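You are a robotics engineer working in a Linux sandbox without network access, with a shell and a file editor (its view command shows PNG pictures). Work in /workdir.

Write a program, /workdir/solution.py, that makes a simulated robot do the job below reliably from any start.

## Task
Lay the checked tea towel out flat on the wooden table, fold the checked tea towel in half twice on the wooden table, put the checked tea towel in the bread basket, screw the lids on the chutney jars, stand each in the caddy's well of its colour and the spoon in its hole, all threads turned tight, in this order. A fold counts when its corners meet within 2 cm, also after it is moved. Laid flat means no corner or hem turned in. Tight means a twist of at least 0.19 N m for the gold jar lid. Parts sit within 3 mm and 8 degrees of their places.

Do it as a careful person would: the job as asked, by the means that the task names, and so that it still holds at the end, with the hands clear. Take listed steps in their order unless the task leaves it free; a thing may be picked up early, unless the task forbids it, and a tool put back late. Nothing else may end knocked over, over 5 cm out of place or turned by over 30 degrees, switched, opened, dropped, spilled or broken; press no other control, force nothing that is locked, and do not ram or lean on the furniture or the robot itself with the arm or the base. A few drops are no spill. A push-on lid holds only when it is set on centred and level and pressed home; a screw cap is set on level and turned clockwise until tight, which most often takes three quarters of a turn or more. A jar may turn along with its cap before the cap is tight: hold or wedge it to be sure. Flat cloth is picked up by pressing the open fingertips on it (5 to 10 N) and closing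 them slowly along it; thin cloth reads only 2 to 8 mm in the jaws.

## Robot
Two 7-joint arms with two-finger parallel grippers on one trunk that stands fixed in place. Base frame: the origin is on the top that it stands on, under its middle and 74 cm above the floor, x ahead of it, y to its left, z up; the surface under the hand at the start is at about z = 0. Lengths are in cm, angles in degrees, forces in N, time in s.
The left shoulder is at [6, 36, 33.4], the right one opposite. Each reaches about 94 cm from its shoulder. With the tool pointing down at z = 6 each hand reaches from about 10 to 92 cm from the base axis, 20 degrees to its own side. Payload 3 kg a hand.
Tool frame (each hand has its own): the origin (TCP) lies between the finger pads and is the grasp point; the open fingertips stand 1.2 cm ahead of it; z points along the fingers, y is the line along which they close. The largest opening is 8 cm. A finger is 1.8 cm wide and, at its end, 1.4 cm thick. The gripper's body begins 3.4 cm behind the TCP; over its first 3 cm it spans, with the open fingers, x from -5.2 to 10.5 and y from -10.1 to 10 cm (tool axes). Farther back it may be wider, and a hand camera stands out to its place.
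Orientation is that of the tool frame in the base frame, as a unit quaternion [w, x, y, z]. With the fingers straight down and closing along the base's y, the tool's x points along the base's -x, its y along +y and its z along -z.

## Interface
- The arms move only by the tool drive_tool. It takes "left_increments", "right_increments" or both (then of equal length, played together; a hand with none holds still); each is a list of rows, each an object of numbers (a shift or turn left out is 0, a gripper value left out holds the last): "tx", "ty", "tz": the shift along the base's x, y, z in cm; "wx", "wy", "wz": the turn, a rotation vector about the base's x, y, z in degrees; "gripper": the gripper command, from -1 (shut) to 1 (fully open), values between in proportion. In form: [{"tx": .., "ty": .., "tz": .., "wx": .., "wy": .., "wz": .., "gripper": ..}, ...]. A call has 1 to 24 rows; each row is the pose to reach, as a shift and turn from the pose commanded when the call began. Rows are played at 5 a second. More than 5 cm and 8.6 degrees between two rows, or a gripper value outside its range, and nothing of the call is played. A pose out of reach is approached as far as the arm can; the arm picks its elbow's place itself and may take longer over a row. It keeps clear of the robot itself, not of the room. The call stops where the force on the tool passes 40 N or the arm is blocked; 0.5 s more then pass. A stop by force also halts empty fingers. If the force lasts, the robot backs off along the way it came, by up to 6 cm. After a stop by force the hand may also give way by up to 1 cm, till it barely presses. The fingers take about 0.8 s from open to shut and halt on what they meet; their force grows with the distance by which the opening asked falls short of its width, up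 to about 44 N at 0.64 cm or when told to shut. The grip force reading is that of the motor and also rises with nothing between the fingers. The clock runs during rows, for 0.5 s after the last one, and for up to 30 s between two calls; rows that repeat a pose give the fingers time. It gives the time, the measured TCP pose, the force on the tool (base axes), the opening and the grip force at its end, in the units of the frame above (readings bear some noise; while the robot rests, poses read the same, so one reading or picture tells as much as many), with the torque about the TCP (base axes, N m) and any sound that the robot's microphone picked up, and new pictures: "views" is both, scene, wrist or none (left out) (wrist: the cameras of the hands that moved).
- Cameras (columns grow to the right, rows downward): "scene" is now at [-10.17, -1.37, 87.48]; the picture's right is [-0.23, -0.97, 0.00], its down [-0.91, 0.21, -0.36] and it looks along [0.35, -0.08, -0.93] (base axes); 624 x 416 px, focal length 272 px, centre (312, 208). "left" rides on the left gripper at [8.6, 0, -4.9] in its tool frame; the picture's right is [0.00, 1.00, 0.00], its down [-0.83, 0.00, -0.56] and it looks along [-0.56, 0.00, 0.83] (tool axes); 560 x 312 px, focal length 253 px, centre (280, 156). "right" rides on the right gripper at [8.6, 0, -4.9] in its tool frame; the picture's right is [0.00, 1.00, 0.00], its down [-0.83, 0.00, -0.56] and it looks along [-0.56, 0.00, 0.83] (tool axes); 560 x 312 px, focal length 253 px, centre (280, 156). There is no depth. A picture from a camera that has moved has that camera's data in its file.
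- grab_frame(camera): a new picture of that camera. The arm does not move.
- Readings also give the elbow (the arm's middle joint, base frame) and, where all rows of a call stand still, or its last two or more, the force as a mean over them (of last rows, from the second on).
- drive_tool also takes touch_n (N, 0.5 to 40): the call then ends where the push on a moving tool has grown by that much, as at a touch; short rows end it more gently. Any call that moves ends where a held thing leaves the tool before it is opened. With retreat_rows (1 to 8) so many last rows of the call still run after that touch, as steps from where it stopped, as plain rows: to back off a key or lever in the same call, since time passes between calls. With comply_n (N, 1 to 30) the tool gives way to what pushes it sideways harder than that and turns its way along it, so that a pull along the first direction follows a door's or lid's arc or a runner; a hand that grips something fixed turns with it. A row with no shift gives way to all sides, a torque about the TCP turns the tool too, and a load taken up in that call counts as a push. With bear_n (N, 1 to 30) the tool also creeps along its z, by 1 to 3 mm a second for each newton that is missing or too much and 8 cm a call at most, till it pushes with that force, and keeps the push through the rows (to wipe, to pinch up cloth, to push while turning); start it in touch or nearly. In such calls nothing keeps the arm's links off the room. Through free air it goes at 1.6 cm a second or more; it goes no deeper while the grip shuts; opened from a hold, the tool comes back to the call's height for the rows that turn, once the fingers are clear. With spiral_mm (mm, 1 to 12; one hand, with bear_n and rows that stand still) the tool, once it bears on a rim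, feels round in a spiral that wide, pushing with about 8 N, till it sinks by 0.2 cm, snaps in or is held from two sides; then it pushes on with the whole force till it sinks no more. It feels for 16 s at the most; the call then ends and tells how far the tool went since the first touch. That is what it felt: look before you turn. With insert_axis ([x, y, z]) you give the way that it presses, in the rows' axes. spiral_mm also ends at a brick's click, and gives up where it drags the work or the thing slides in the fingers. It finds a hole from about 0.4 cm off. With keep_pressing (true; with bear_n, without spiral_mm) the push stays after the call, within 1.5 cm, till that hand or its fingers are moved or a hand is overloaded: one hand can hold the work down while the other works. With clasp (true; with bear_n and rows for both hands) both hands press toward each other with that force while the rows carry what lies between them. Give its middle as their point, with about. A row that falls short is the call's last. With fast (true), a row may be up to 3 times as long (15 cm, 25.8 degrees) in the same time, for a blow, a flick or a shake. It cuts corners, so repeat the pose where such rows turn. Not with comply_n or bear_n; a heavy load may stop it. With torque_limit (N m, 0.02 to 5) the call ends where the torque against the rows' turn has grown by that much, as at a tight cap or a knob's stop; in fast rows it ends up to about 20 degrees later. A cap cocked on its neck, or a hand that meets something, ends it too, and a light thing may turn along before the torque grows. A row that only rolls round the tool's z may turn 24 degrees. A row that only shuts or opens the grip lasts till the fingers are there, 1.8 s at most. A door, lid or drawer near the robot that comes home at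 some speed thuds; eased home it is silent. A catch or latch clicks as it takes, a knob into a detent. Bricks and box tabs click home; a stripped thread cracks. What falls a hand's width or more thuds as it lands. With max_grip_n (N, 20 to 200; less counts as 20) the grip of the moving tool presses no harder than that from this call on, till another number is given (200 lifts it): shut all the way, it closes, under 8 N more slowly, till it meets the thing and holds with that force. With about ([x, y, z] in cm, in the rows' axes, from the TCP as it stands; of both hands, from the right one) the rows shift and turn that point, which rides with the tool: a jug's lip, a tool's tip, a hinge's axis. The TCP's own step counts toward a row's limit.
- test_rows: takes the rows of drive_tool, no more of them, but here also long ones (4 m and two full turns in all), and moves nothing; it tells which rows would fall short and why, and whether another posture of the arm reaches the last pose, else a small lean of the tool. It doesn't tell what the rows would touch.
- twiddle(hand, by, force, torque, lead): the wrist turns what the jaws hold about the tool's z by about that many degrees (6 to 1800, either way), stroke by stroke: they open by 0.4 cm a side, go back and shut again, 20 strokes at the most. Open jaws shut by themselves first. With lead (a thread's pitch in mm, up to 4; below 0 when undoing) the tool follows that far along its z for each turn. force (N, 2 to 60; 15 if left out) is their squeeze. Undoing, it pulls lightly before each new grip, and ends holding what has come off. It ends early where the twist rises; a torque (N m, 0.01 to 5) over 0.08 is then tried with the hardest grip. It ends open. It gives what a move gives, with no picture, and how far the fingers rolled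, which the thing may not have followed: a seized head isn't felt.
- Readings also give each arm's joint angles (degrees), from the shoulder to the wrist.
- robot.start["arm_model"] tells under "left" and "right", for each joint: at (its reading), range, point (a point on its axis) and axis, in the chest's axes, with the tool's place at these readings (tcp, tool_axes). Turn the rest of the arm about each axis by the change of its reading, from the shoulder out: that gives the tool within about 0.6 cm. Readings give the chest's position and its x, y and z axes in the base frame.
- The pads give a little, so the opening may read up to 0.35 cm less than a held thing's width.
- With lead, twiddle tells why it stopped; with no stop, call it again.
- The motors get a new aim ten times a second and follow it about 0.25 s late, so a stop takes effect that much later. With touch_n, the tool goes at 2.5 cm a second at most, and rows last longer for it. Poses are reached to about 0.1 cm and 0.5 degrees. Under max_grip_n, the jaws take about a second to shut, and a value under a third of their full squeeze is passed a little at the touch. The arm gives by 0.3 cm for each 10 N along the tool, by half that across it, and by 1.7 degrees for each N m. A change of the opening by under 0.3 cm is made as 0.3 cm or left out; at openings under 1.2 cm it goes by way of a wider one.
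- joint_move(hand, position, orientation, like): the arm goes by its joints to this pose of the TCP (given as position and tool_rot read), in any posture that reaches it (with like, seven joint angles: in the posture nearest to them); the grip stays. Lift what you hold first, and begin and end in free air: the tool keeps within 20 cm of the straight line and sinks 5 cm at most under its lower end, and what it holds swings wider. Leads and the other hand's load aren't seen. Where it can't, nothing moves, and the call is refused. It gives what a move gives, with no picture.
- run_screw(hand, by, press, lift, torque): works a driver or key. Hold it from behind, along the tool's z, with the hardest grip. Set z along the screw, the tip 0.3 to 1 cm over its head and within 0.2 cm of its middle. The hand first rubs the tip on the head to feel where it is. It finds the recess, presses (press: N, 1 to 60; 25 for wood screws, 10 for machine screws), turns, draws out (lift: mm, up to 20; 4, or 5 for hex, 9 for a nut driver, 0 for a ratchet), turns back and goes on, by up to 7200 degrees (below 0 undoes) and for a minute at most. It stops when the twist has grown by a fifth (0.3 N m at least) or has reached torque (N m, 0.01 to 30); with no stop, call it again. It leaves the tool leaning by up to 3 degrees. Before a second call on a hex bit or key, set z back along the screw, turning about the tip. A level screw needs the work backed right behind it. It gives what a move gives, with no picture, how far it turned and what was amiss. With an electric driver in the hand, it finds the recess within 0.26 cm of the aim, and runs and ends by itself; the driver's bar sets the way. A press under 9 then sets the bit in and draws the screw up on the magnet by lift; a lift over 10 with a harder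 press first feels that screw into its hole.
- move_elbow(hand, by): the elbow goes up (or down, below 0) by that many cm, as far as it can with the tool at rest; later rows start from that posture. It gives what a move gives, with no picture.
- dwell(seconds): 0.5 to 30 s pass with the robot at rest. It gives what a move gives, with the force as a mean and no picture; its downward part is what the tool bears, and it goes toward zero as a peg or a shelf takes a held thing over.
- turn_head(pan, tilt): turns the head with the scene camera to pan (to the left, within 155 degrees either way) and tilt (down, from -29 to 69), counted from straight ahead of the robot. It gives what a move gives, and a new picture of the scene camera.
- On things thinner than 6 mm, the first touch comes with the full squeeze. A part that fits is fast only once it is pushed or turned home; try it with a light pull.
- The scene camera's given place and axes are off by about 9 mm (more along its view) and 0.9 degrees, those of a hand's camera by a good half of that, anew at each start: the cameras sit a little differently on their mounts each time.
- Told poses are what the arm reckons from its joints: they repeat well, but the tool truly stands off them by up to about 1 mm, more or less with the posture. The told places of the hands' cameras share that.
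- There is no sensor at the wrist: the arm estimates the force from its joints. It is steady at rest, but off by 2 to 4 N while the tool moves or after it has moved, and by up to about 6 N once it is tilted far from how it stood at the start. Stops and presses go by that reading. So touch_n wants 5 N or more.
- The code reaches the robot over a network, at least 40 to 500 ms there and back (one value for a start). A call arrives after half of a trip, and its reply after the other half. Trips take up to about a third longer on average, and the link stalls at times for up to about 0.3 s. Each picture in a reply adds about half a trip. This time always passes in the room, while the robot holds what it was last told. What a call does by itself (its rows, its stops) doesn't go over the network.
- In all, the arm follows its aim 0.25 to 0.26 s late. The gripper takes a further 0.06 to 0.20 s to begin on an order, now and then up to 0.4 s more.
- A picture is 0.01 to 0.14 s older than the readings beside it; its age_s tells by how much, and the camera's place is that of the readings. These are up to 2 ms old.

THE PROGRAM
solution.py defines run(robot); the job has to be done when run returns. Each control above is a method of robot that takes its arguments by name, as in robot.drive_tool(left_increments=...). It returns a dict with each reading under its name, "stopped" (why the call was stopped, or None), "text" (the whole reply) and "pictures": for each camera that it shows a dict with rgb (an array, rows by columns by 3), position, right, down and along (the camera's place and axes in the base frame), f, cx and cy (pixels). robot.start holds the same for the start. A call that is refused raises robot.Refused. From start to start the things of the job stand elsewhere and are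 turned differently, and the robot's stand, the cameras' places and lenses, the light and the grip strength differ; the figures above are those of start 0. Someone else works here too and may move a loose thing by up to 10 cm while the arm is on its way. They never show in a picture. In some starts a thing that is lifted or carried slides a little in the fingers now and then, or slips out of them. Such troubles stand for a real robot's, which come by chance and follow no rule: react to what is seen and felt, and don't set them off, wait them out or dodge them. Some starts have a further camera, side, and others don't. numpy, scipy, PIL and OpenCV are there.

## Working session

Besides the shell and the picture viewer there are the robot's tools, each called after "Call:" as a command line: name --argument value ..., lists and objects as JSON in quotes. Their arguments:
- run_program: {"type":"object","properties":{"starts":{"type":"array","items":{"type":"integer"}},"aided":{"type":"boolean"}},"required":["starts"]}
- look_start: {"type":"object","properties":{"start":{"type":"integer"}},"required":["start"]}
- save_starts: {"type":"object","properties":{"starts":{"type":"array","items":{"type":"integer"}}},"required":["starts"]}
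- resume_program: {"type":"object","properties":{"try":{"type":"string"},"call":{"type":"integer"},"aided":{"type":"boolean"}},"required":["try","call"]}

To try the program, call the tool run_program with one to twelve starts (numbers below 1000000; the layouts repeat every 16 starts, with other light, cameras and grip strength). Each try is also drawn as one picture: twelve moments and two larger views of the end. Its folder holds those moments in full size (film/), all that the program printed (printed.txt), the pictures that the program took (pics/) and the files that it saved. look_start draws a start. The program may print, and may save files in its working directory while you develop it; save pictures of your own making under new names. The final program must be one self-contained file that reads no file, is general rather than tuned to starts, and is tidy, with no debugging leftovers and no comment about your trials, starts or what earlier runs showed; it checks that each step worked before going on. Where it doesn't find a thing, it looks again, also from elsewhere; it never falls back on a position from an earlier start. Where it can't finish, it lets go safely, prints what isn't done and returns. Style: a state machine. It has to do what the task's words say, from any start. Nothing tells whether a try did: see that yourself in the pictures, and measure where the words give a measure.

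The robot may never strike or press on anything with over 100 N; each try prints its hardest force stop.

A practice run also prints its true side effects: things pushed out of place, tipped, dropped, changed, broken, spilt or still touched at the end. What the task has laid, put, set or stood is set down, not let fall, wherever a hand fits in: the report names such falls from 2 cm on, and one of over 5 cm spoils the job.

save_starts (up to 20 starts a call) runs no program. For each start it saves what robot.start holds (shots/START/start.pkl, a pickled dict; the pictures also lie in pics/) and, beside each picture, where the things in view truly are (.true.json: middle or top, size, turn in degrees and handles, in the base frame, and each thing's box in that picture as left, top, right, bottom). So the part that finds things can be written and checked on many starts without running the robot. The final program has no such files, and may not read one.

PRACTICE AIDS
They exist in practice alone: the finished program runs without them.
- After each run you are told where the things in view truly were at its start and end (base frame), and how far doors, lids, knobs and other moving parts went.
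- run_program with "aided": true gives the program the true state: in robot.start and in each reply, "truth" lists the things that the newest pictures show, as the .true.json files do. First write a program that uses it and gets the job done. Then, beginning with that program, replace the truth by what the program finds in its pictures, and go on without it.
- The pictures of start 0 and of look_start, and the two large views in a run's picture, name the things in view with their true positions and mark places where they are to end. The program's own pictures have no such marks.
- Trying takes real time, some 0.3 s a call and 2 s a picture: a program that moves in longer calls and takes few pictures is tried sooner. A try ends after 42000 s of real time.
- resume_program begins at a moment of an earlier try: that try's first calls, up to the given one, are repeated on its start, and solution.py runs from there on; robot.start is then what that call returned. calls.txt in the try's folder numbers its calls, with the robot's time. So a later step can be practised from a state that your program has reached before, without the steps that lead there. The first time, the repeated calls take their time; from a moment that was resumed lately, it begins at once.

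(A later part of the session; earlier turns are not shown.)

```bash
cd /workdir && cat dev/resume.txt && cat dev/variant.txt && wc -l src/*.py && ls dev | head -80 && cat dev/f2.py
```

```text
090_start3 2 1 160 fold2c(T,off=4.6)
090_start3 2 1 160 fold2c(T,off=3.0,tilt=44,z=5.8)
0
  191 src/a_base.py
   97 src/b_view.py
  202 src/c_parts.py
  152 src/d_towel.py
   36 src/e_basket.py
  150 src/f_robot.py
  447 src/g_towel.py
  396 src/h_jars.py
   38 src/z_main.py
 1709 total
build.sh
c1.py
cam.py
clib.py
data.py
dbg.py
env.py
f2.py
flib.py
full.py
j1.py
j2.py
j3.py
kin.py
last.sh
leaf.py
lg.sh
lib0.py
ls.sh
mont.py
montr.py
mv.py
r1.py
r2.py
r3.py
r4.py
r5.py
resume.txt
shelf.py
spy.py
t1.py
t10.py
t11.py
t11lib.py
t12.py
t13.py
t14.py
t15.py
t16.py
t17.py
t18.py
t19.py
t2.py
t20.py
t21.py
t22.py
t22lib.py
t23.py
t24.py
t25.py
t26.py
t27.py
t28.py
t29.py
t3.py
t4.py
t5.py
t6.py
t7.py
t8.py
t9.py
tp.py
v1.py
v2.py
v3.py
v4.py
v5.py
v6.py
variant.txt
x1.py
def stack2(w, hand, pin, yaw, out, opening, thick, press=0.27):
    """out: +1 outer finger to the left of yaw, -1 to the right"""
    def at(width):
        roll = math.atan2(thick, max(width, 1.5) + 1.4)
        return pose(pin + out * max(width, 0.8) / 2 * toward(yaw + 90), FINGERTIP + thick + 0.05 - width / 2 * math.sin(roll), yaw, 0, -out * math.degrees(roll))
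    w.press_down({hand: at(opening)}, opening); log('  F', w.force(hand), w.pose(hand)[2], at(opening)[2])
    widths = np.r_[np.linspace(opening, 0, 9)[1:], 0, 0]
    rows = rows_along([at_height(at(opening), w.pose(hand)[2])] + [shifted(at(k), z=-press) for k in widths])
    w.play({hand: [dict(row, gripper=gripper_value(k), tx=row["tx"] + 0.001 * i) for i, (row, k) in enumerate(zip(rows, widths))]})
    log('  F', w.force(hand), w.width(hand))
    w.move(**{hand: pose(w.pose(hand), 3.5, yaw)}, opening=0, step=1.5); log('  stack w', w.width(hand))
def fold2c(T, inset=2.5, op=4.0, off=-0.5, tilt=25, z=3.2, back=2.3, thick=0.2, top=17.0, shift=0):
    w = T.worker; T.find_towel(); T.misfit(HALVED); box = T.box; L = box.breadth
    pin = box.point(off, inset - L / 2)
    w.travel('left', pose(pin - op / 2 * box.left, 13, box.yaw), over=13, opening=op); w.view('left')
    stack2(w, 'left', pin, box.yaw, -1, op, thick); w.view('left'); see(w, 'pinched')
    Q = lambda s, h, t: pose(box.point(off, s), h, box.yaw, 0, -t)
    w.carry(left=[Q(-L / 2 + 7, 9, 0), Q(-2, top, 0), Q(3, top, tilt / 2)], step=2.5); w.view('left')
    w.carry(left=[Q(L / 2 - back - 4, 8, tilt)], step=2.5); w.view('left'); see(w, 'near')
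    w.carry(left=[Q(L / 2 - back - 1, z + 1.5, tilt), Q(L / 2 - back, z, tilt)], step=1.5); w.view('left'); see(w, 'placed')
    w.grip('left', 3.0); w.move(left=[Q(L / 2 - back + 1.5, z + 3, tilt), Q(L / 2 - back + 1.5, 14, 0)])
    T.stage = QUARTERED; T.find_towel(); log('call', NCALL[0])
```

```bash
cd /workdir && cat src/g_towel.py
```

```text
# ---------------------------------------------------------------- the towel

CLEAR_AREA = vec(57.0, 29.2)  # the middle of the free part of the table that both hands reach
HANG_HEIGHT = 53.0
EDGE_INSET, EDGE_OPENING = 3.9, 4.5  # how far inside an edge the inner finger is set, and the jaws' opening
CRUMPLED, FLAT, HALVED, QUARTERED, IN_BASKET = range(5)
SIZE = {FLAT: (WIDTH, LENGTH), HALVED: (WIDTH / 2 + 0.6, LENGTH), QUARTERED: (LENGTH / 2 + 0.3, WIDTH / 2 + 0.6)}
LAYERS = {FLAT: 1, HALVED: 2, QUARTERED: 4}
PLACE = {FLAT: vec(56.5, 29.2), HALVED: vec(52, 29.2), QUARTERED: vec(56.5, 24)}  # where its middle should lie
LEEWAY = vec(3.5, 1.7)


def abreast(span, stations):
    """Paths for both hands side by side along y, from stations (x, y of the middle, z, tilt toward +x, lean).

    The lean tips the right hand, and with it its camera, over the towel and away from what stands beside it.
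    """
    return {"left": [pose((x, y + span / 2), z, -90, 0, tilt) for x, y, z, tilt, _ in stations],
            "right": [pose((x, y - span / 2), z, 90, -lean, -tilt) for x, y, z, tilt, lean in stations]}


def hanging_from(xy, z=HANG_HEIGHT):
    """The left hand's pose for holding the towel up over a place, leaning outward to keep the wrist low."""
    return pose(xy, z, heading(np.asarray(xy) - SHOULDER["left"]), 50 * z / HANG_HEIGHT)


def across_corner(corner, opening):
    """The grasp that closes across a corner's axis, with both fingers on the cloth."""
    return pose(corner.xy + (opening - 1.2) * toward(corner.inward), 0, corner.inward)


def along_edge(corner, side):
    """The grasp that gathers an edge next to its corner; `side` is 1 for the corner's left edge, -1 for its right."""
    along, inward = corner.inward + 45 * side, corner.inward - 45 * side
    return pose(corner.xy + 2.0 * toward(along) + (EDGE_INSET - EDGE_OPENING / 2) * toward(inward), 0, along)


class TowelWork:
    """States for the towel. Each one returns the state that follows.

    The towel is hung from one corner to find the opposite one, stretched between these two to bring
    out a third, and spread from a long edge. It is folded by lifting it at the crease to be, so that
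    both halves hang alike, and dragging it down onto the table.
    """

    def __init__(self, worker):
        self.worker = worker
        self.stage = CRUMPLED
        self.posts = []  # what stands beside the clear area
        self.towel = None
        self.box = None
        self.basket = None
        self.laid = False  # whether the towel lies as `lay_flat` left it
        overview = Towel(View(worker.reading["pictures"]["scene"], Lens()), vec(37, -20), 55, last_row=np.inf)
        self.place = overview.centre if overview.found else CLEAR_AREA  # where the towel was last seen

    def undone(self):
        return ["laying the towel flat", "folding the towel once", "folding the towel again",
                "putting the towel in the basket"][self.stage:]

    # ---- looking

    def look(self, hand, xy, height, reach=32.0):
        """The towel as seen from above a place."""
        yaws = [0.0] if norm(xy - CLEAR_AREA) < 1 else heading(xy - SHOULDER[hand]) + vec(0, -40, 40)
        self.worker.travel(hand, [view_pose(xy - height * math.tan(math.radians(27.5 + lean)) * toward(yaw), height, yaw, lean)
                                  for lean in (-18.5, -5, 10) for yaw in yaws], over=14.0)
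        return Towel(self.worker.view(hand), xy, reach)

    def find_towel(self):
        """Looks from one place after another till a picture shows all of the towel."""
        self.worker.park("right")
        places = [self.place, CLEAR_AREA, vec(35, 0), vec(28, -22), vec(30, 30)]
        for _ in range(8):
            xy = places.pop(0)
            with contextlib.suppress(OutOfReach):
                towel = self.look("left", CLEAR_AREA if norm(xy - CLEAR_AREA) < 12 else xy, 47 if xy[1] > 0 else 38)
                if towel.found and towel.area > 60:
                    self.towel, self.place = towel, towel.centre
                    if towel.whole or norm(towel.centre - xy) < 3:
                        return towel
                    places.insert(0, towel.centre)
            places.append(xy)
        raise Setback("the towel is not to be seen")

    def look_at_basket(self):
        """Looks down from one place after another till the basket is seen from above; returns that view."""
        places = [vec(25, -55), vec(30, -75), vec(30, -30), vec(50, -70)]
        places = places if self.basket is None else [self.basket.centre] + places
        while places:
            xy = places.pop(0)
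            with contextlib.suppress(OutOfReach):
                view = self.worker.look_down("right", xy, 42, -26.0, over=22.0)
                self.basket = find_basket(view, xy, 22)
                if self.basket is not None:
                    return view
        raise Setback("the basket is not to be seen")

    def look_close(self, hand):
        """The towel as the hand sees it from over its grasp; it has to lie where it was seen before."""
        here = self.worker.pose(hand)[:2]
        towel = Towel(self.worker.view(hand), here, 16.0)
        if towel.found:
            rim = towel.outline[towel.grid.at(towel.in_sight, towel.outline) > 0.9]
            gaps = np.linalg.norm(rim[::3, None] - self.towel.outline[::3], axis=2).min(axis=1)
            if len(gaps) and np.percentile(gaps, 60) < 1.2:
                return towel
        raise Setback("the towel is no longer where it was")

    def confirm(self, hand, corner):
        """The same corner as the hand's camera sees it from close by."""
        return next((seen for seen in self.look_close(hand).corners() if norm(seen.xy - corner.xy) < 2.0), corner)

    def misfit(self, stage):
        """How far the towel's outline is from the rectangle that it makes at this stage."""
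        self.box, stray = self.towel.rectangle()
        return max(stray, *np.abs(vec(self.box.depth, self.box.breadth) - SIZE[stage]))

    def near_edge(self):
        """The two true corners of a long edge that faces the robot, the right one first, or None."""
        for right, left in itertools.permutations(self.towel.corners(), 2):
            along = heading(left.xy - right.xy)
            turns = (nearest_turn(right.inward - along + 45, 0), nearest_turn(left.inward - along + 135, 0))
            if LENGTH - 3.5 < norm(left.xy - right.xy) < LENGTH + 1 and abs(along - 90) < 30 and max(map(abs, turns)) < 22:
                return right, left
        return None

    # ---- handling

    def placed(self, hand, grasp, leans=(0, -8, -15, -25)):
        """The grasp within the wrist's range and at the least lean that keeps the hand clear, or None."""
        middle = mid_yaw(hand, grasp)
        yaw = np.clip(nearest_turn(grasp[3], middle), middle - YAW_RANGE + 8, middle + YAW_RANGE - 8)
        options = [pose(grasp, 1.3, yaw, lean) for lean in leans if 33 < norm(grasp[:2] - SHOULDER[hand]) < 78]
        return next((p for p in options if min(room_at_back(p), clearance(p, 5.5, self.posts)) > 0.3), None)

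    def hover(self, grasps, opening):
        """Brings the hands over their grasps; returns these as the hands can take them."""
        grasps = {hand: self.placed(hand, p) for hand, p in grasps.items()}
        if any(p is None for p in grasps.values()):
            raise Setback("there is no room for the hand at the towel")
        for hand in sorted(grasps):
            self.worker.travel(hand, at_height(grasps[hand], 13), over=13, opening=opening)
        return grasps

    def pinch_corner(self, hand, corner):
        """Pinches a corner across its axis, a little wider and farther in after each miss."""
        for opening in (5.0, 5.5, 6.0):
            grasp = self.hover({hand: across_corner(corner, opening)}, opening)[hand]
            corner = self.confirm(hand, corner)
            if self.worker.pinch({hand: pose(across_corner(corner, opening), *grasp[2:])}, opening):
                return
        raise Setback("the towel's corner could not be pinched")

    def pinch_edges(self, corners, sides):
        """Pinches the edges on these sides of these corners, given for each hand."""
        grasps = self.hover({hand: along_edge(corners[hand], sides[hand]) for hand in corners}, EDGE_OPENING)
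        self.pinch_all({hand: pose(along_edge(self.confirm(hand, corners[hand]), sides[hand]), *grasps[hand][2:])
                        for hand in corners}, EDGE_OPENING)

    def pinch_all(self, grasps, opening):
        """Pinches with these hands at once; a hand that misses tries again, wider."""
        for extra in (0.0, 0.5, 1.0):
            if self.worker.pinch(grasps, opening + extra):
                return
            grasps = {hand: p for hand, p in grasps.items() if not self.worker.has_cloth(hand)}
        raise Setback("the towel could not be pinched")

    def span(self):
        return norm(self.worker.pose("left")[:2] - self.worker.pose("right")[:2])

    def tauten(self, longest):
        """Draws the left hand away from the right till the cloth pulls; returns how far apart they end."""
        worker = self.worker
        left, right = worker.pose("left"), worker.pose("right")
        if not worker.move(left=pose((left[0], right[1] + longest), *left[2:]), step=0.4, opening=0, touch_n=6):
            worker.move(left=shifted(worker.pose("left"), (0, -1.0)), opening=0)
        worker.check_cloth(*HANDS)
        return self.span()

    def spread(self, span):
        """Drags the towel that hangs from both hands away from the robot, so that its free edge lies smooth."""
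        y = 27.5
        paths = abreast(span, [(40, y, 35, 0, 0), (40, y, 29, 0, 0), (57, y, 22, 30, 15)])
        paths["left"] += [pose((60, 44), 19, -90, 0, 25), pose((65, 43), 12, -40, 15), pose((66, 43), 3.5, -40, 15)]
        paths["right"] += [pose((59, 15), 19, 80, -5, -25), pose((63, 19), 12, 50, 15), pose((64, 20), 3.5, 50, 15)]
        self.worker.carry(**paths)
        self.worker.release(HANDS)
        self.place, self.laid = CLEAR_AREA, False

    def slide(self, xy, shift, layers):
        """Presses the left hand's open fingertips on the towel here and draws it along."""
        worker = self.worker
        press = pose(xy, 0, nearest_turn(heading(shift), mid_yaw("left", xy), 180), 0)
        press[4] = 15 * math.cos(math.radians(press[3]))
        press[2] = contact_height(press, layers) - 0.3
        worker.travel("left", at_height(press, 3), over=12, opening=8.0)
        worker.move(left=press, step=0.3)
        count = min(MAX_ROWS, math.ceil(norm(shift) / 0.7))
        worker.play({"left": [dict(zip(ROW_KEYS, shift * i / count)) for i in range(1, count + 1)]})
        worker.move(left=shifted(worker.pose("left"), -unit(shift), 10))
        self.place = self.place + shift

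    def let_crease_down(self, hands):
        """Opens the jaws, and lays the ridge that stood in them down toward the robot with the far finger."""
        self.worker.play({hand: [{"gripper": gripper_value(3.0)}] for hand in hands})
        wipe = [{"tx": x, "tz": z, "wy": 8} for x, z in ((-0.6, 0), (-2.0, -0.2), (-3.4, -0.5), (-4.0, -0.5))]
        self.worker.play(dict.fromkeys(hands, wipe))
        self.worker.release(hands, 3.0)

    # ---- states

    def survey(self):
        """Looks at the towel and picks the step that brings it on from how it lies."""
        towel = self.find_towel()
        if self.stage < HALVED or self.misfit(self.stage) > 2.5:
            flat = self.misfit(FLAT) < 1.0 and towel.evenness(self.box) > 0.75 and len(towel.corners(0.65)) == 4
            self.stage = FLAT if flat else CRUMPLED
        if self.stage != CRUMPLED:
            if (np.abs(self.box.centre - PLACE[self.stage]) > LEEWAY).any():
                return self.bring_back
            return {FLAT: self.fold_once, HALVED: self.fold_again, QUARTERED: self.put_in_basket}[self.stage]
        if self.laid and self.misfit(FLAT) < 3.5 and self.box.point(self.box.depth / 2, 0)[0] < 72.5:
            return self.smooth
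        edge = self.near_edge()
        if edge and not self.laid and all(self.placed(hand, along_edge(corner, side)) is not None
                                          for hand, corner, side in zip(HANDS[::-1], edge, (1, -1))):
            return self.lay_flat
        right, left = towel.near_side()
        if towel.area > 0.45 * WIDTH * LENGTH and left[1] - right[1] > 27 and np.ptp(towel.outline[:, 1]) < LENGTH + 3:
            return self.spread_from_side
        return self.hang_from_corner

    def hang_from_corner(self):
        """Lifts the towel by one corner and trails it down, so that the opposite corner comes to lie at its end."""
        worker, towel = self.worker, self.towel
        tips = [towel.tip(toward(heading(vec(55, 10) - towel.centre) + turn)) for turn in (0, 60, -60, 120, -120, 180)]
        corners = [corner for corner in towel.corners(0.6) + tips if norm(corner.xy - SHOULDER["left"]) > 42
                   and self.placed("left", across_corner(corner, 5.0)) is not None]
        if not corners:
            raise Setback("the towel lies out of reach")
        self.pinch_corner("left", corners[0])
        start, held = vec(42, -14), worker.pose("left")
        over = np.clip(towel.centre, (34, -24), (49, 36))
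        worker.carry(left=[at_height(held, 8), hanging_from((held[:2] + over) / 2, 26), hanging_from(over),
                           hanging_from((41, (over[1] + start[1]) / 2)), hanging_from(start)], step=4.0)
        self.place = CLEAR_AREA
        worker.carry(left=[hanging_from((43, -8), 41), pose((47, 16), 27, -70, 20), pose((54, 51), 14, -90)], step=3.0)
        return self.stretch_diagonal

    def stretch_diagonal(self):
        """Takes the towel's end with the right hand and lays it down from its diagonal, the side corners trailing."""
        worker = self.worker
        self.towel = self.look("right", vec(49, 18), 32)
        if not self.towel.found:
            raise Setback("the towel's end is not to be seen")
        self.pinch_corner("right", self.towel.tip(vec(0, -1)))
        worker.carry(**abreast(32, [(48, 29, 18, 0, 0), (47, 24, 31, 0, 0)]))
        span = self.tauten(45)
        y = 8.0 + span / 2
        worker.carry(**abreast(span, [(56, y, 31, 25, 15), (71, y, 31, 55, 15)]), step=4.0)
        paths = abreast(span, [(71, y, 25, 55, 20), (65, y, 21, 40, 20), (55, y, 12, 15, 15), (45, y, 4.5, 0, 5)])
        paths["left"].append(pose((41, 47), 3, -90))
        paths["right"].append(pose((40, 7), 3, 90))
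        worker.carry(**paths, step=2.5)
        worker.release(["left"])
        return self.spread_from_edge

    def spread_from_edge(self):
        """Takes the other end of the long edge that the right hand holds, and spreads the towel from that edge."""
        worker = self.worker
        self.towel = towel = self.look("left", CLEAR_AREA, 47)
        held = worker.pose("right")[:2]
        corners = [corner for corner in towel.corners() if 31.5 < norm(corner.xy - held) < 40
                   and corner.xy[0] > held[0] + 8] if towel.found else []
        if not corners:
            worker.release(["right"])
            return self.survey
        side = math.copysign(1, nearest_turn(heading(held - corners[0].xy) - corners[0].inward, 0))
        self.pinch_edges({"left": corners[0]}, {"left": side})
        worker.carry(left=[at_height(worker.pose("left"), 8)], right=[pose((44, 10), 10, 90)])
        worker.carry(**abreast(29, [(48, 25, 22, 0, 0), (44, 25, 35, 0, 0)]))
        self.spread(self.tauten(32))
        return self.survey

    def spread_from_side(self):
        """Takes a mostly open towel by the ends of its near side and spreads it anew, the other side up."""
        right, left = self.towel.near_side()
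        along = heading(left - right)
        self.pinch_edges({"right": Corner(right + toward(along), along - 45, 0),
                          "left": Corner(left - toward(along), along - 135, 0)}, {"right": 1, "left": -1})
        span = self.span() - 1.5
        self.worker.carry(**abreast(span, [(47, 27.5, 18, 0, 0), (44, 27.5, 35, 0, 0)]))
        self.spread(span)
        return self.survey

    def lay_flat(self):
        """Takes the clean near edge by both ends and lays the towel down toward the robot."""
        worker = self.worker
        self.pinch_edges(dict(zip(("right", "left"), self.near_edge())), {"right": 1, "left": -1})
        span, y = LENGTH - 4.2, CLEAR_AREA[1]
        worker.carry(**abreast(min(span, self.span()), [(47, y, 18, 0, 0), (52, y, 33, 15, 15)]), step=4.0)
        worker.carry(**abreast(span, [(72, y, 33, 55, 15)]), step=4.0)
        worker.carry(**abreast(span, [(72, y, 29, 55, 15), (67, y, 26, 45, 15), (57, y, 16.5, 20, 10),
                                      (46, y, 5, 0, 0), (42, y, 1.75, 0, 0)]), step=2.5)
        worker.play({hand: [{"tx": -w / 2, "gripper": gripper_value(w)} for w in (0, 1.25, 2.5, 2.5)] for hand in HANDS})
        worker.release(HANDS, 2.5)
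        self.laid = True
        return self.survey

    def smooth(self):
        """Slides the towel by its far edge, which draws out what is tucked under at the near one."""
        self.slide(self.box.point(self.box.depth / 2 - 2.2, 0), 3.5 * self.box.ahead, 1)
        return self.survey

    def bring_back(self):
        """Slides the towel by its leading side to where the hands can work on it."""
        box = self.box
        shift = PLACE[self.stage] - box.centre
        room = vec(box.depth / 2 - 3.5, box.breadth / 2 - 3.5) / (np.abs([unit(shift) @ box.ahead, unit(shift) @ box.left]) + 1e-6)
        self.slide(box.centre + room.min() * unit(shift), shift, LAYERS[self.stage])
        return self.survey

    def fold_once(self):
        """Lifts the towel along its long middle line and drags it down doubled.

        The upper half is left a little short, since the second fold swings it outward.
        """
        worker, box, span, y = self.worker, self.box, 28.0, CLEAR_AREA[1]
        grasps = self.hover({"left": pose(box.point(0.4, span / 2), 0, box.yaw - 90),
                             "right": pose(box.point(0.4, -span / 2), 0, box.yaw + 90)}, EDGE_OPENING)
        self.look_close("left")
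        self.pinch_all(grasps, EDGE_OPENING)
        self.stage = CRUMPLED
        worker.carry(**abreast(span, [(57, y, 12, 0, 0), (62, y, 20, 20, 0), (71, y, 19, 45, 0)]))
        worker.carry(**abreast(span, [(71, y, 16, 45, 0), (66, y, 13, 35, 0), (58, y, 6, 20, 0), (48, y, 4, 15, 0),
                                      (45, y, 2.8, 0, 0)]), step=2.0)
        self.let_crease_down(HANDS)
        self.stage = HALVED
        return self.survey

    def fold_again(self):
        """Lifts the strip across its middle and drags it down doubled.

        Only next to the first crease does a pinch take both layers. The right hand lifts them there
        into a ridge, and the left hand takes hold of that ridge near the open edge. The hands stay
        tilted and come down on a shallow line, so that no layer gathers slack.
        """
        worker, box, span, tilt = self.worker, self.box, 12.3, 44
        first = box.point(1.3 - box.depth / 2, -0.45)
        second = first + span * box.ahead
        worker.move(left=[pose((55, 44), 32, -90), pose((55, 44), 22, box.yaw - 180, 24)], opening=7.0)
        grasp = self.hover({"right": pose(first, 0, box.yaw)}, 5.5)["right"]
        self.look_close("right")
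        if not worker.pinch({"right": grasp}, 5.5, layers=2):
            raise Setback("the towel could not be pinched")
        worker.carry(right=pose(first, 4.5, box.yaw, 14), step=1.5)
        worker.move(left=[pose(second + 3 * box.ahead, 12, box.yaw - 180, 24), pose(second, 6, box.yaw - 180, 24),
                          pose(second, P['low'], box.yaw - 180, 24)], step=2.5)
        worker.carry(right=pose(first, P['lift'], box.yaw, 14), step=1.0)
        worker.view("left")
        worker.play({"left": [{"gripper": gripper_value(w), "tz": 0.001 * w} for w in (6, 5, 4, 3, 2, 1, 0, 0)]})
        worker.view("left"); log('   w', worker.width('left'))
        if not worker.holds("left", 0.33, 2.5):
            worker.carry(right=pose(first, 2.5, box.yaw), step=1.5)
            raise Setback("the towel's ridge could not be grasped")

        def pair(stations):
            return {hand: [pose(vec(x, y) + side * (span - 0.15) / 2 * toward(turn), z + dz, turn - 90 - 90 * side, lean, side * tilt)
                           for x, y, z, turn, tilt in stations] for hand, side, lean, dz in (("left", 1, 24, -P['dz']), ("right", -1, 14, 0))}

        middle, y = (first + second) / 2, 24.0
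        self.stage = CRUMPLED
        worker.carry(**pair([(*middle, 8, box.yaw, 0), (middle[0], y, 24, box.yaw, 0)]), step=2.5); see(worker, 'hang0')
        worker.carry(**pair([(52, y, 24, 90, 0), (72.5, y, 21.5, 90, tilt)]), step=2.5); see(worker, 'hang')
        worker.carry(**pair([(x, y, z, 90, tilt) for x, z in ((70.5, 19.0), (63, 17.7), (57.5, 15), (52.5, 10), (49, 6.3 + P['dz']))]), step=2.0)
        worker.grip(HANDS, 2.5)
        worker.move(**pair([(48, y, 9, 90, tilt), (48, y, 15, 90, 0)]))
        self.stage = QUARTERED
        return self.survey

    def put_in_basket(self):
        """Takes the towel by its last crease, hangs it beside the basket and trails it in over the rim."""
        worker, box, opening = self.worker, self.box, 4.4
        worker.park("left")
        self.look_at_basket()
        pin = box.point(2.55 - box.depth / 2, 0)
        yaw = self.hover({"right": pose(pin - opening / 2 * box.ahead, 0, box.yaw + 90)}, opening)["right"][3]
        self.look_close("right")
        worker.pinch_stack("right", pin, yaw, opening); log('   stack w', worker.width('right'))
        if not worker.holds("right", 0.27, 1.5):
            raise Setback("the pinch did not take all layers")
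        worker.carry(right=[pose(pin + 2 * box.ahead, 12, yaw), pose(pin + 7 * box.ahead, 25, 90)], step=2.5); see(worker, 'hang')
        outlook = pose(self.basket.point(17, 5), 30, self.basket.yaw - 90, 0, -35)
        worker.carry(right=[pose((42, 8), 27, 85), pose((37, -10), 27, 50, 0, -20), pose((36, -42), 27, -20, 0, -35), outlook])
        self.basket = find_basket(worker.view("right"), self.basket.centre, 13) or self.basket
        path = self.way_into_basket()
        worker.carry(right=path[:2]); see(worker, 'hang')
        worker.carry(right=path[2:], step=2.0)
        worker.grip("right", 2.5)
        away = shifted(path[-1], 1.5 * self.basket.ahead, 2.5)
        worker.move(right=[away, at_height(away, 20)])
        return self.check_basket

    def way_into_basket(self):
        """The first pose is over the basket. Where the hand has to lean, it stays aside by as much as that skews the towel."""
        stations = [(0, 27, 45, 1), (-14, 27, 45, 1), (-14, 20.5, 45, 1), (-9, 19.5, 45, 1), (-3, 15, 45, 0.5),
                    (4.5, 8.5, 42, 0), (9.6, 6.0, 40, 0)]
        for lean in (0, 8, 15, 22):
            path = [pose(self.basket.point(ahead, -min(z, 20) * math.sin(math.radians(share * lean))), z,
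                         self.basket.yaw - 90, -share * lean, -tilt) for ahead, z, tilt, share in stations]
            if self.worker.reaches("right", path):
                return path
        raise OutOfReach("the basket is out of reach")

    def check_basket(self):
        towel = Towel(self.look_at_basket(), self.basket.centre, z=BASKET_FLOOR + 1.0)
        if towel.found:
            self.place = towel.centre
            local = (towel.outline - self.basket.centre) @ np.array([self.basket.ahead, self.basket.left]).T
            if (np.abs(local) < (BASKET_LENGTH / 2, BASKET_WIDTH / 2)).all():
                self.stage = IN_BASKET
                return None
        raise Setback("the towel does not lie inside the basket")

    def recover(self):
        """Lays down what the hands still hold, and gets them clear."""
        worker = self.worker
        holding = [hand for hand in HANDS if worker.has_cloth(hand) and worker.pose(hand)[2] > 6]
        for hand in HANDS:
            if hand not in holding:
                worker.release([hand])
                worker.park(hand)
        if holding == ["right"] and self.stage == QUARTERED:
            here = worker.pose("right")
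            way = [pose((36, -42), 27, -20), pose((37, -10), 27, 50), pose((42, 8), 27, 85), pose((66, 24), 22, 90)]
            worker.move(right=[at_height(here, max(here[2], 24))] + [p for p in way if p[1] > min(here[1], 23)], step=3.0)
            worker.move(right=[pose((66, 24), 18.5, 90), pose((58, 24), 15, 90), pose((48, 24), 3.5, 90)], step=2.0)
        elif holding:
            high = float(np.clip(max(worker.pose(hand)[2] for hand in holding), 12, 35))
            paths = abreast(float(np.clip(self.span(), 20, 28)), [(46, 27, high, 0, 0), (53, 27, 3.5, 0, 0)])
            worker.move(**{hand: paths[hand] for hand in holding}, step=3.0)
        if holding:
            self.place = CLEAR_AREA
            worker.release(holding)
```

Call:
resume_program --try "091_start3" --call 159 --aided true

```text
start 3: the program ran to its end; ended at 325 s after 25 calls; force stops 0; side effects: none; picture: runs/092_start3/film.png
truly, at the start (base frame, cm): checked tea towel middle [22.6, -24.2, 1.8], its own corners [[19.6, -16.6, 0.1], [14.1, -22.2, 2.0], [29.0, -35.4, 0.3], [36.9, -20.6, 0.1]], 31% lying open; wooden table top [36.9, -26.2, 0.0], turned -90.0 degrees; wooden caddy middle [20.5, 2.7, 1.2], turned -87.0 degrees; cilantro chutney jar middle [31.0, 18.0, 3.0], turned -86.0 degrees; tomato chutney jar middle [23.2, 17.5, 3.0], turned -86.0 degrees; chutney spoon middle [19.5, 14.1, 6.3], turned -86.0 degrees; gold jar lid middle [15.4, 17.0, 1.1], turned -86.0 degrees; gold jar lid middle [7.7, 16.5, 1.1], turned -86.0 degrees; leaflet middle [65.6, -25.3, 13.3], turned -88.0 degrees; bread basket middle [21.6, -57.3, 2.0], turned -91.0 degrees
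truly, at the end (base frame, cm): checked tea towel middle [49.5, 36.2, 0.6], its own corners [[63.2, 25.5, 0.1], [54.9, 48.4, 0.8], [55.7, 48.6, 0.1], [55.2, 48.5, 0.1]], 36% lying open; wooden table top [36.9, -26.2, 0.0], turned -90.0 degrees; wooden caddy middle [20.5, 2.7, 1.2], turned -87.0 degrees; cilantro chutney jar middle [31.0, 18.0, 3.0], turned -86.0 degrees; tomato chutney jar middle [23.2, 17.5, 3.0], turned -86.0 degrees; chutney spoon middle [19.5, 14.1, 6.3], turned -86.0 degrees; gold jar lid middle [15.4, 17.0, 1.1], turned -86.0 degrees; gold jar lid middle [7.7, 16.5, 1.1], turned -86.0 degrees; bread basket middle [21.6, -57.3, 2.0], turned -91.0 degrees; leaflet middle [65.6, -25.3, 13.3], turned -88.0 degrees
```

Call:
resume_program --try "091_start3" --call 159 --aided true

```text
start 3: the program ran to its end; ended at 324 s after 25 calls; force stops 0; side effects: none; picture: runs/093_start3/film.png
truly, at the start (base frame, cm): checked tea towel middle [22.6, -24.2, 1.8], its own corners [[19.6, -16.6, 0.1], [14.1, -22.2, 2.0], [29.0, -35.4, 0.3], [36.9, -20.6, 0.1]], 31% lying open; wooden table top [36.9, -26.2, 0.0], turned -90.0 degrees; wooden caddy middle [20.5, 2.7, 1.2], turned -87.0 degrees; cilantro chutney jar middle [31.0, 18.0, 3.0], turned -86.0 degrees; tomato chutney jar middle [23.2, 17.5, 3.0], turned -86.0 degrees; chutney spoon middle [19.5, 14.1, 6.3], turned -86.0 degrees; gold jar lid middle [15.4, 17.0, 1.1], turned -86.0 degrees; gold jar lid middle [7.7, 16.5, 1.1], turned -86.0 degrees; leaflet middle [65.6, -25.3, 13.3], turned -88.0 degrees; bread basket middle [21.6, -57.3, 2.0], turned -91.0 degrees
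truly, at the end (base frame, cm): checked tea towel middle [49.3, 36.9, 0.6], its own corners [[63.2, 31.0, 0.1], [55.0, 48.8, 0.8], [55.8, 48.5, 0.1], [55.2, 48.5, 0.1]], 35% lying open; wooden table top [36.9, -26.2, 0.0], turned -90.0 degrees; wooden caddy middle [20.5, 2.7, 1.2], turned -87.0 degrees; cilantro chutney jar middle [31.0, 18.0, 3.0], turned -86.0 degrees; tomato chutney jar middle [23.2, 17.5, 3.0], turned -86.0 degrees; chutney spoon middle [19.5, 14.1, 6.3], turned -86.0 degrees; gold jar lid middle [15.4, 17.0, 1.1], turned -86.0 degrees; gold jar lid middle [7.7, 16.5, 1.1], turned -86.0 degrees; bread basket middle [21.6, -57.3, 2.0], turned -91.0 degrees; leaflet middle [65.6, -25.3, 13.3], turned -88.0 degrees
```

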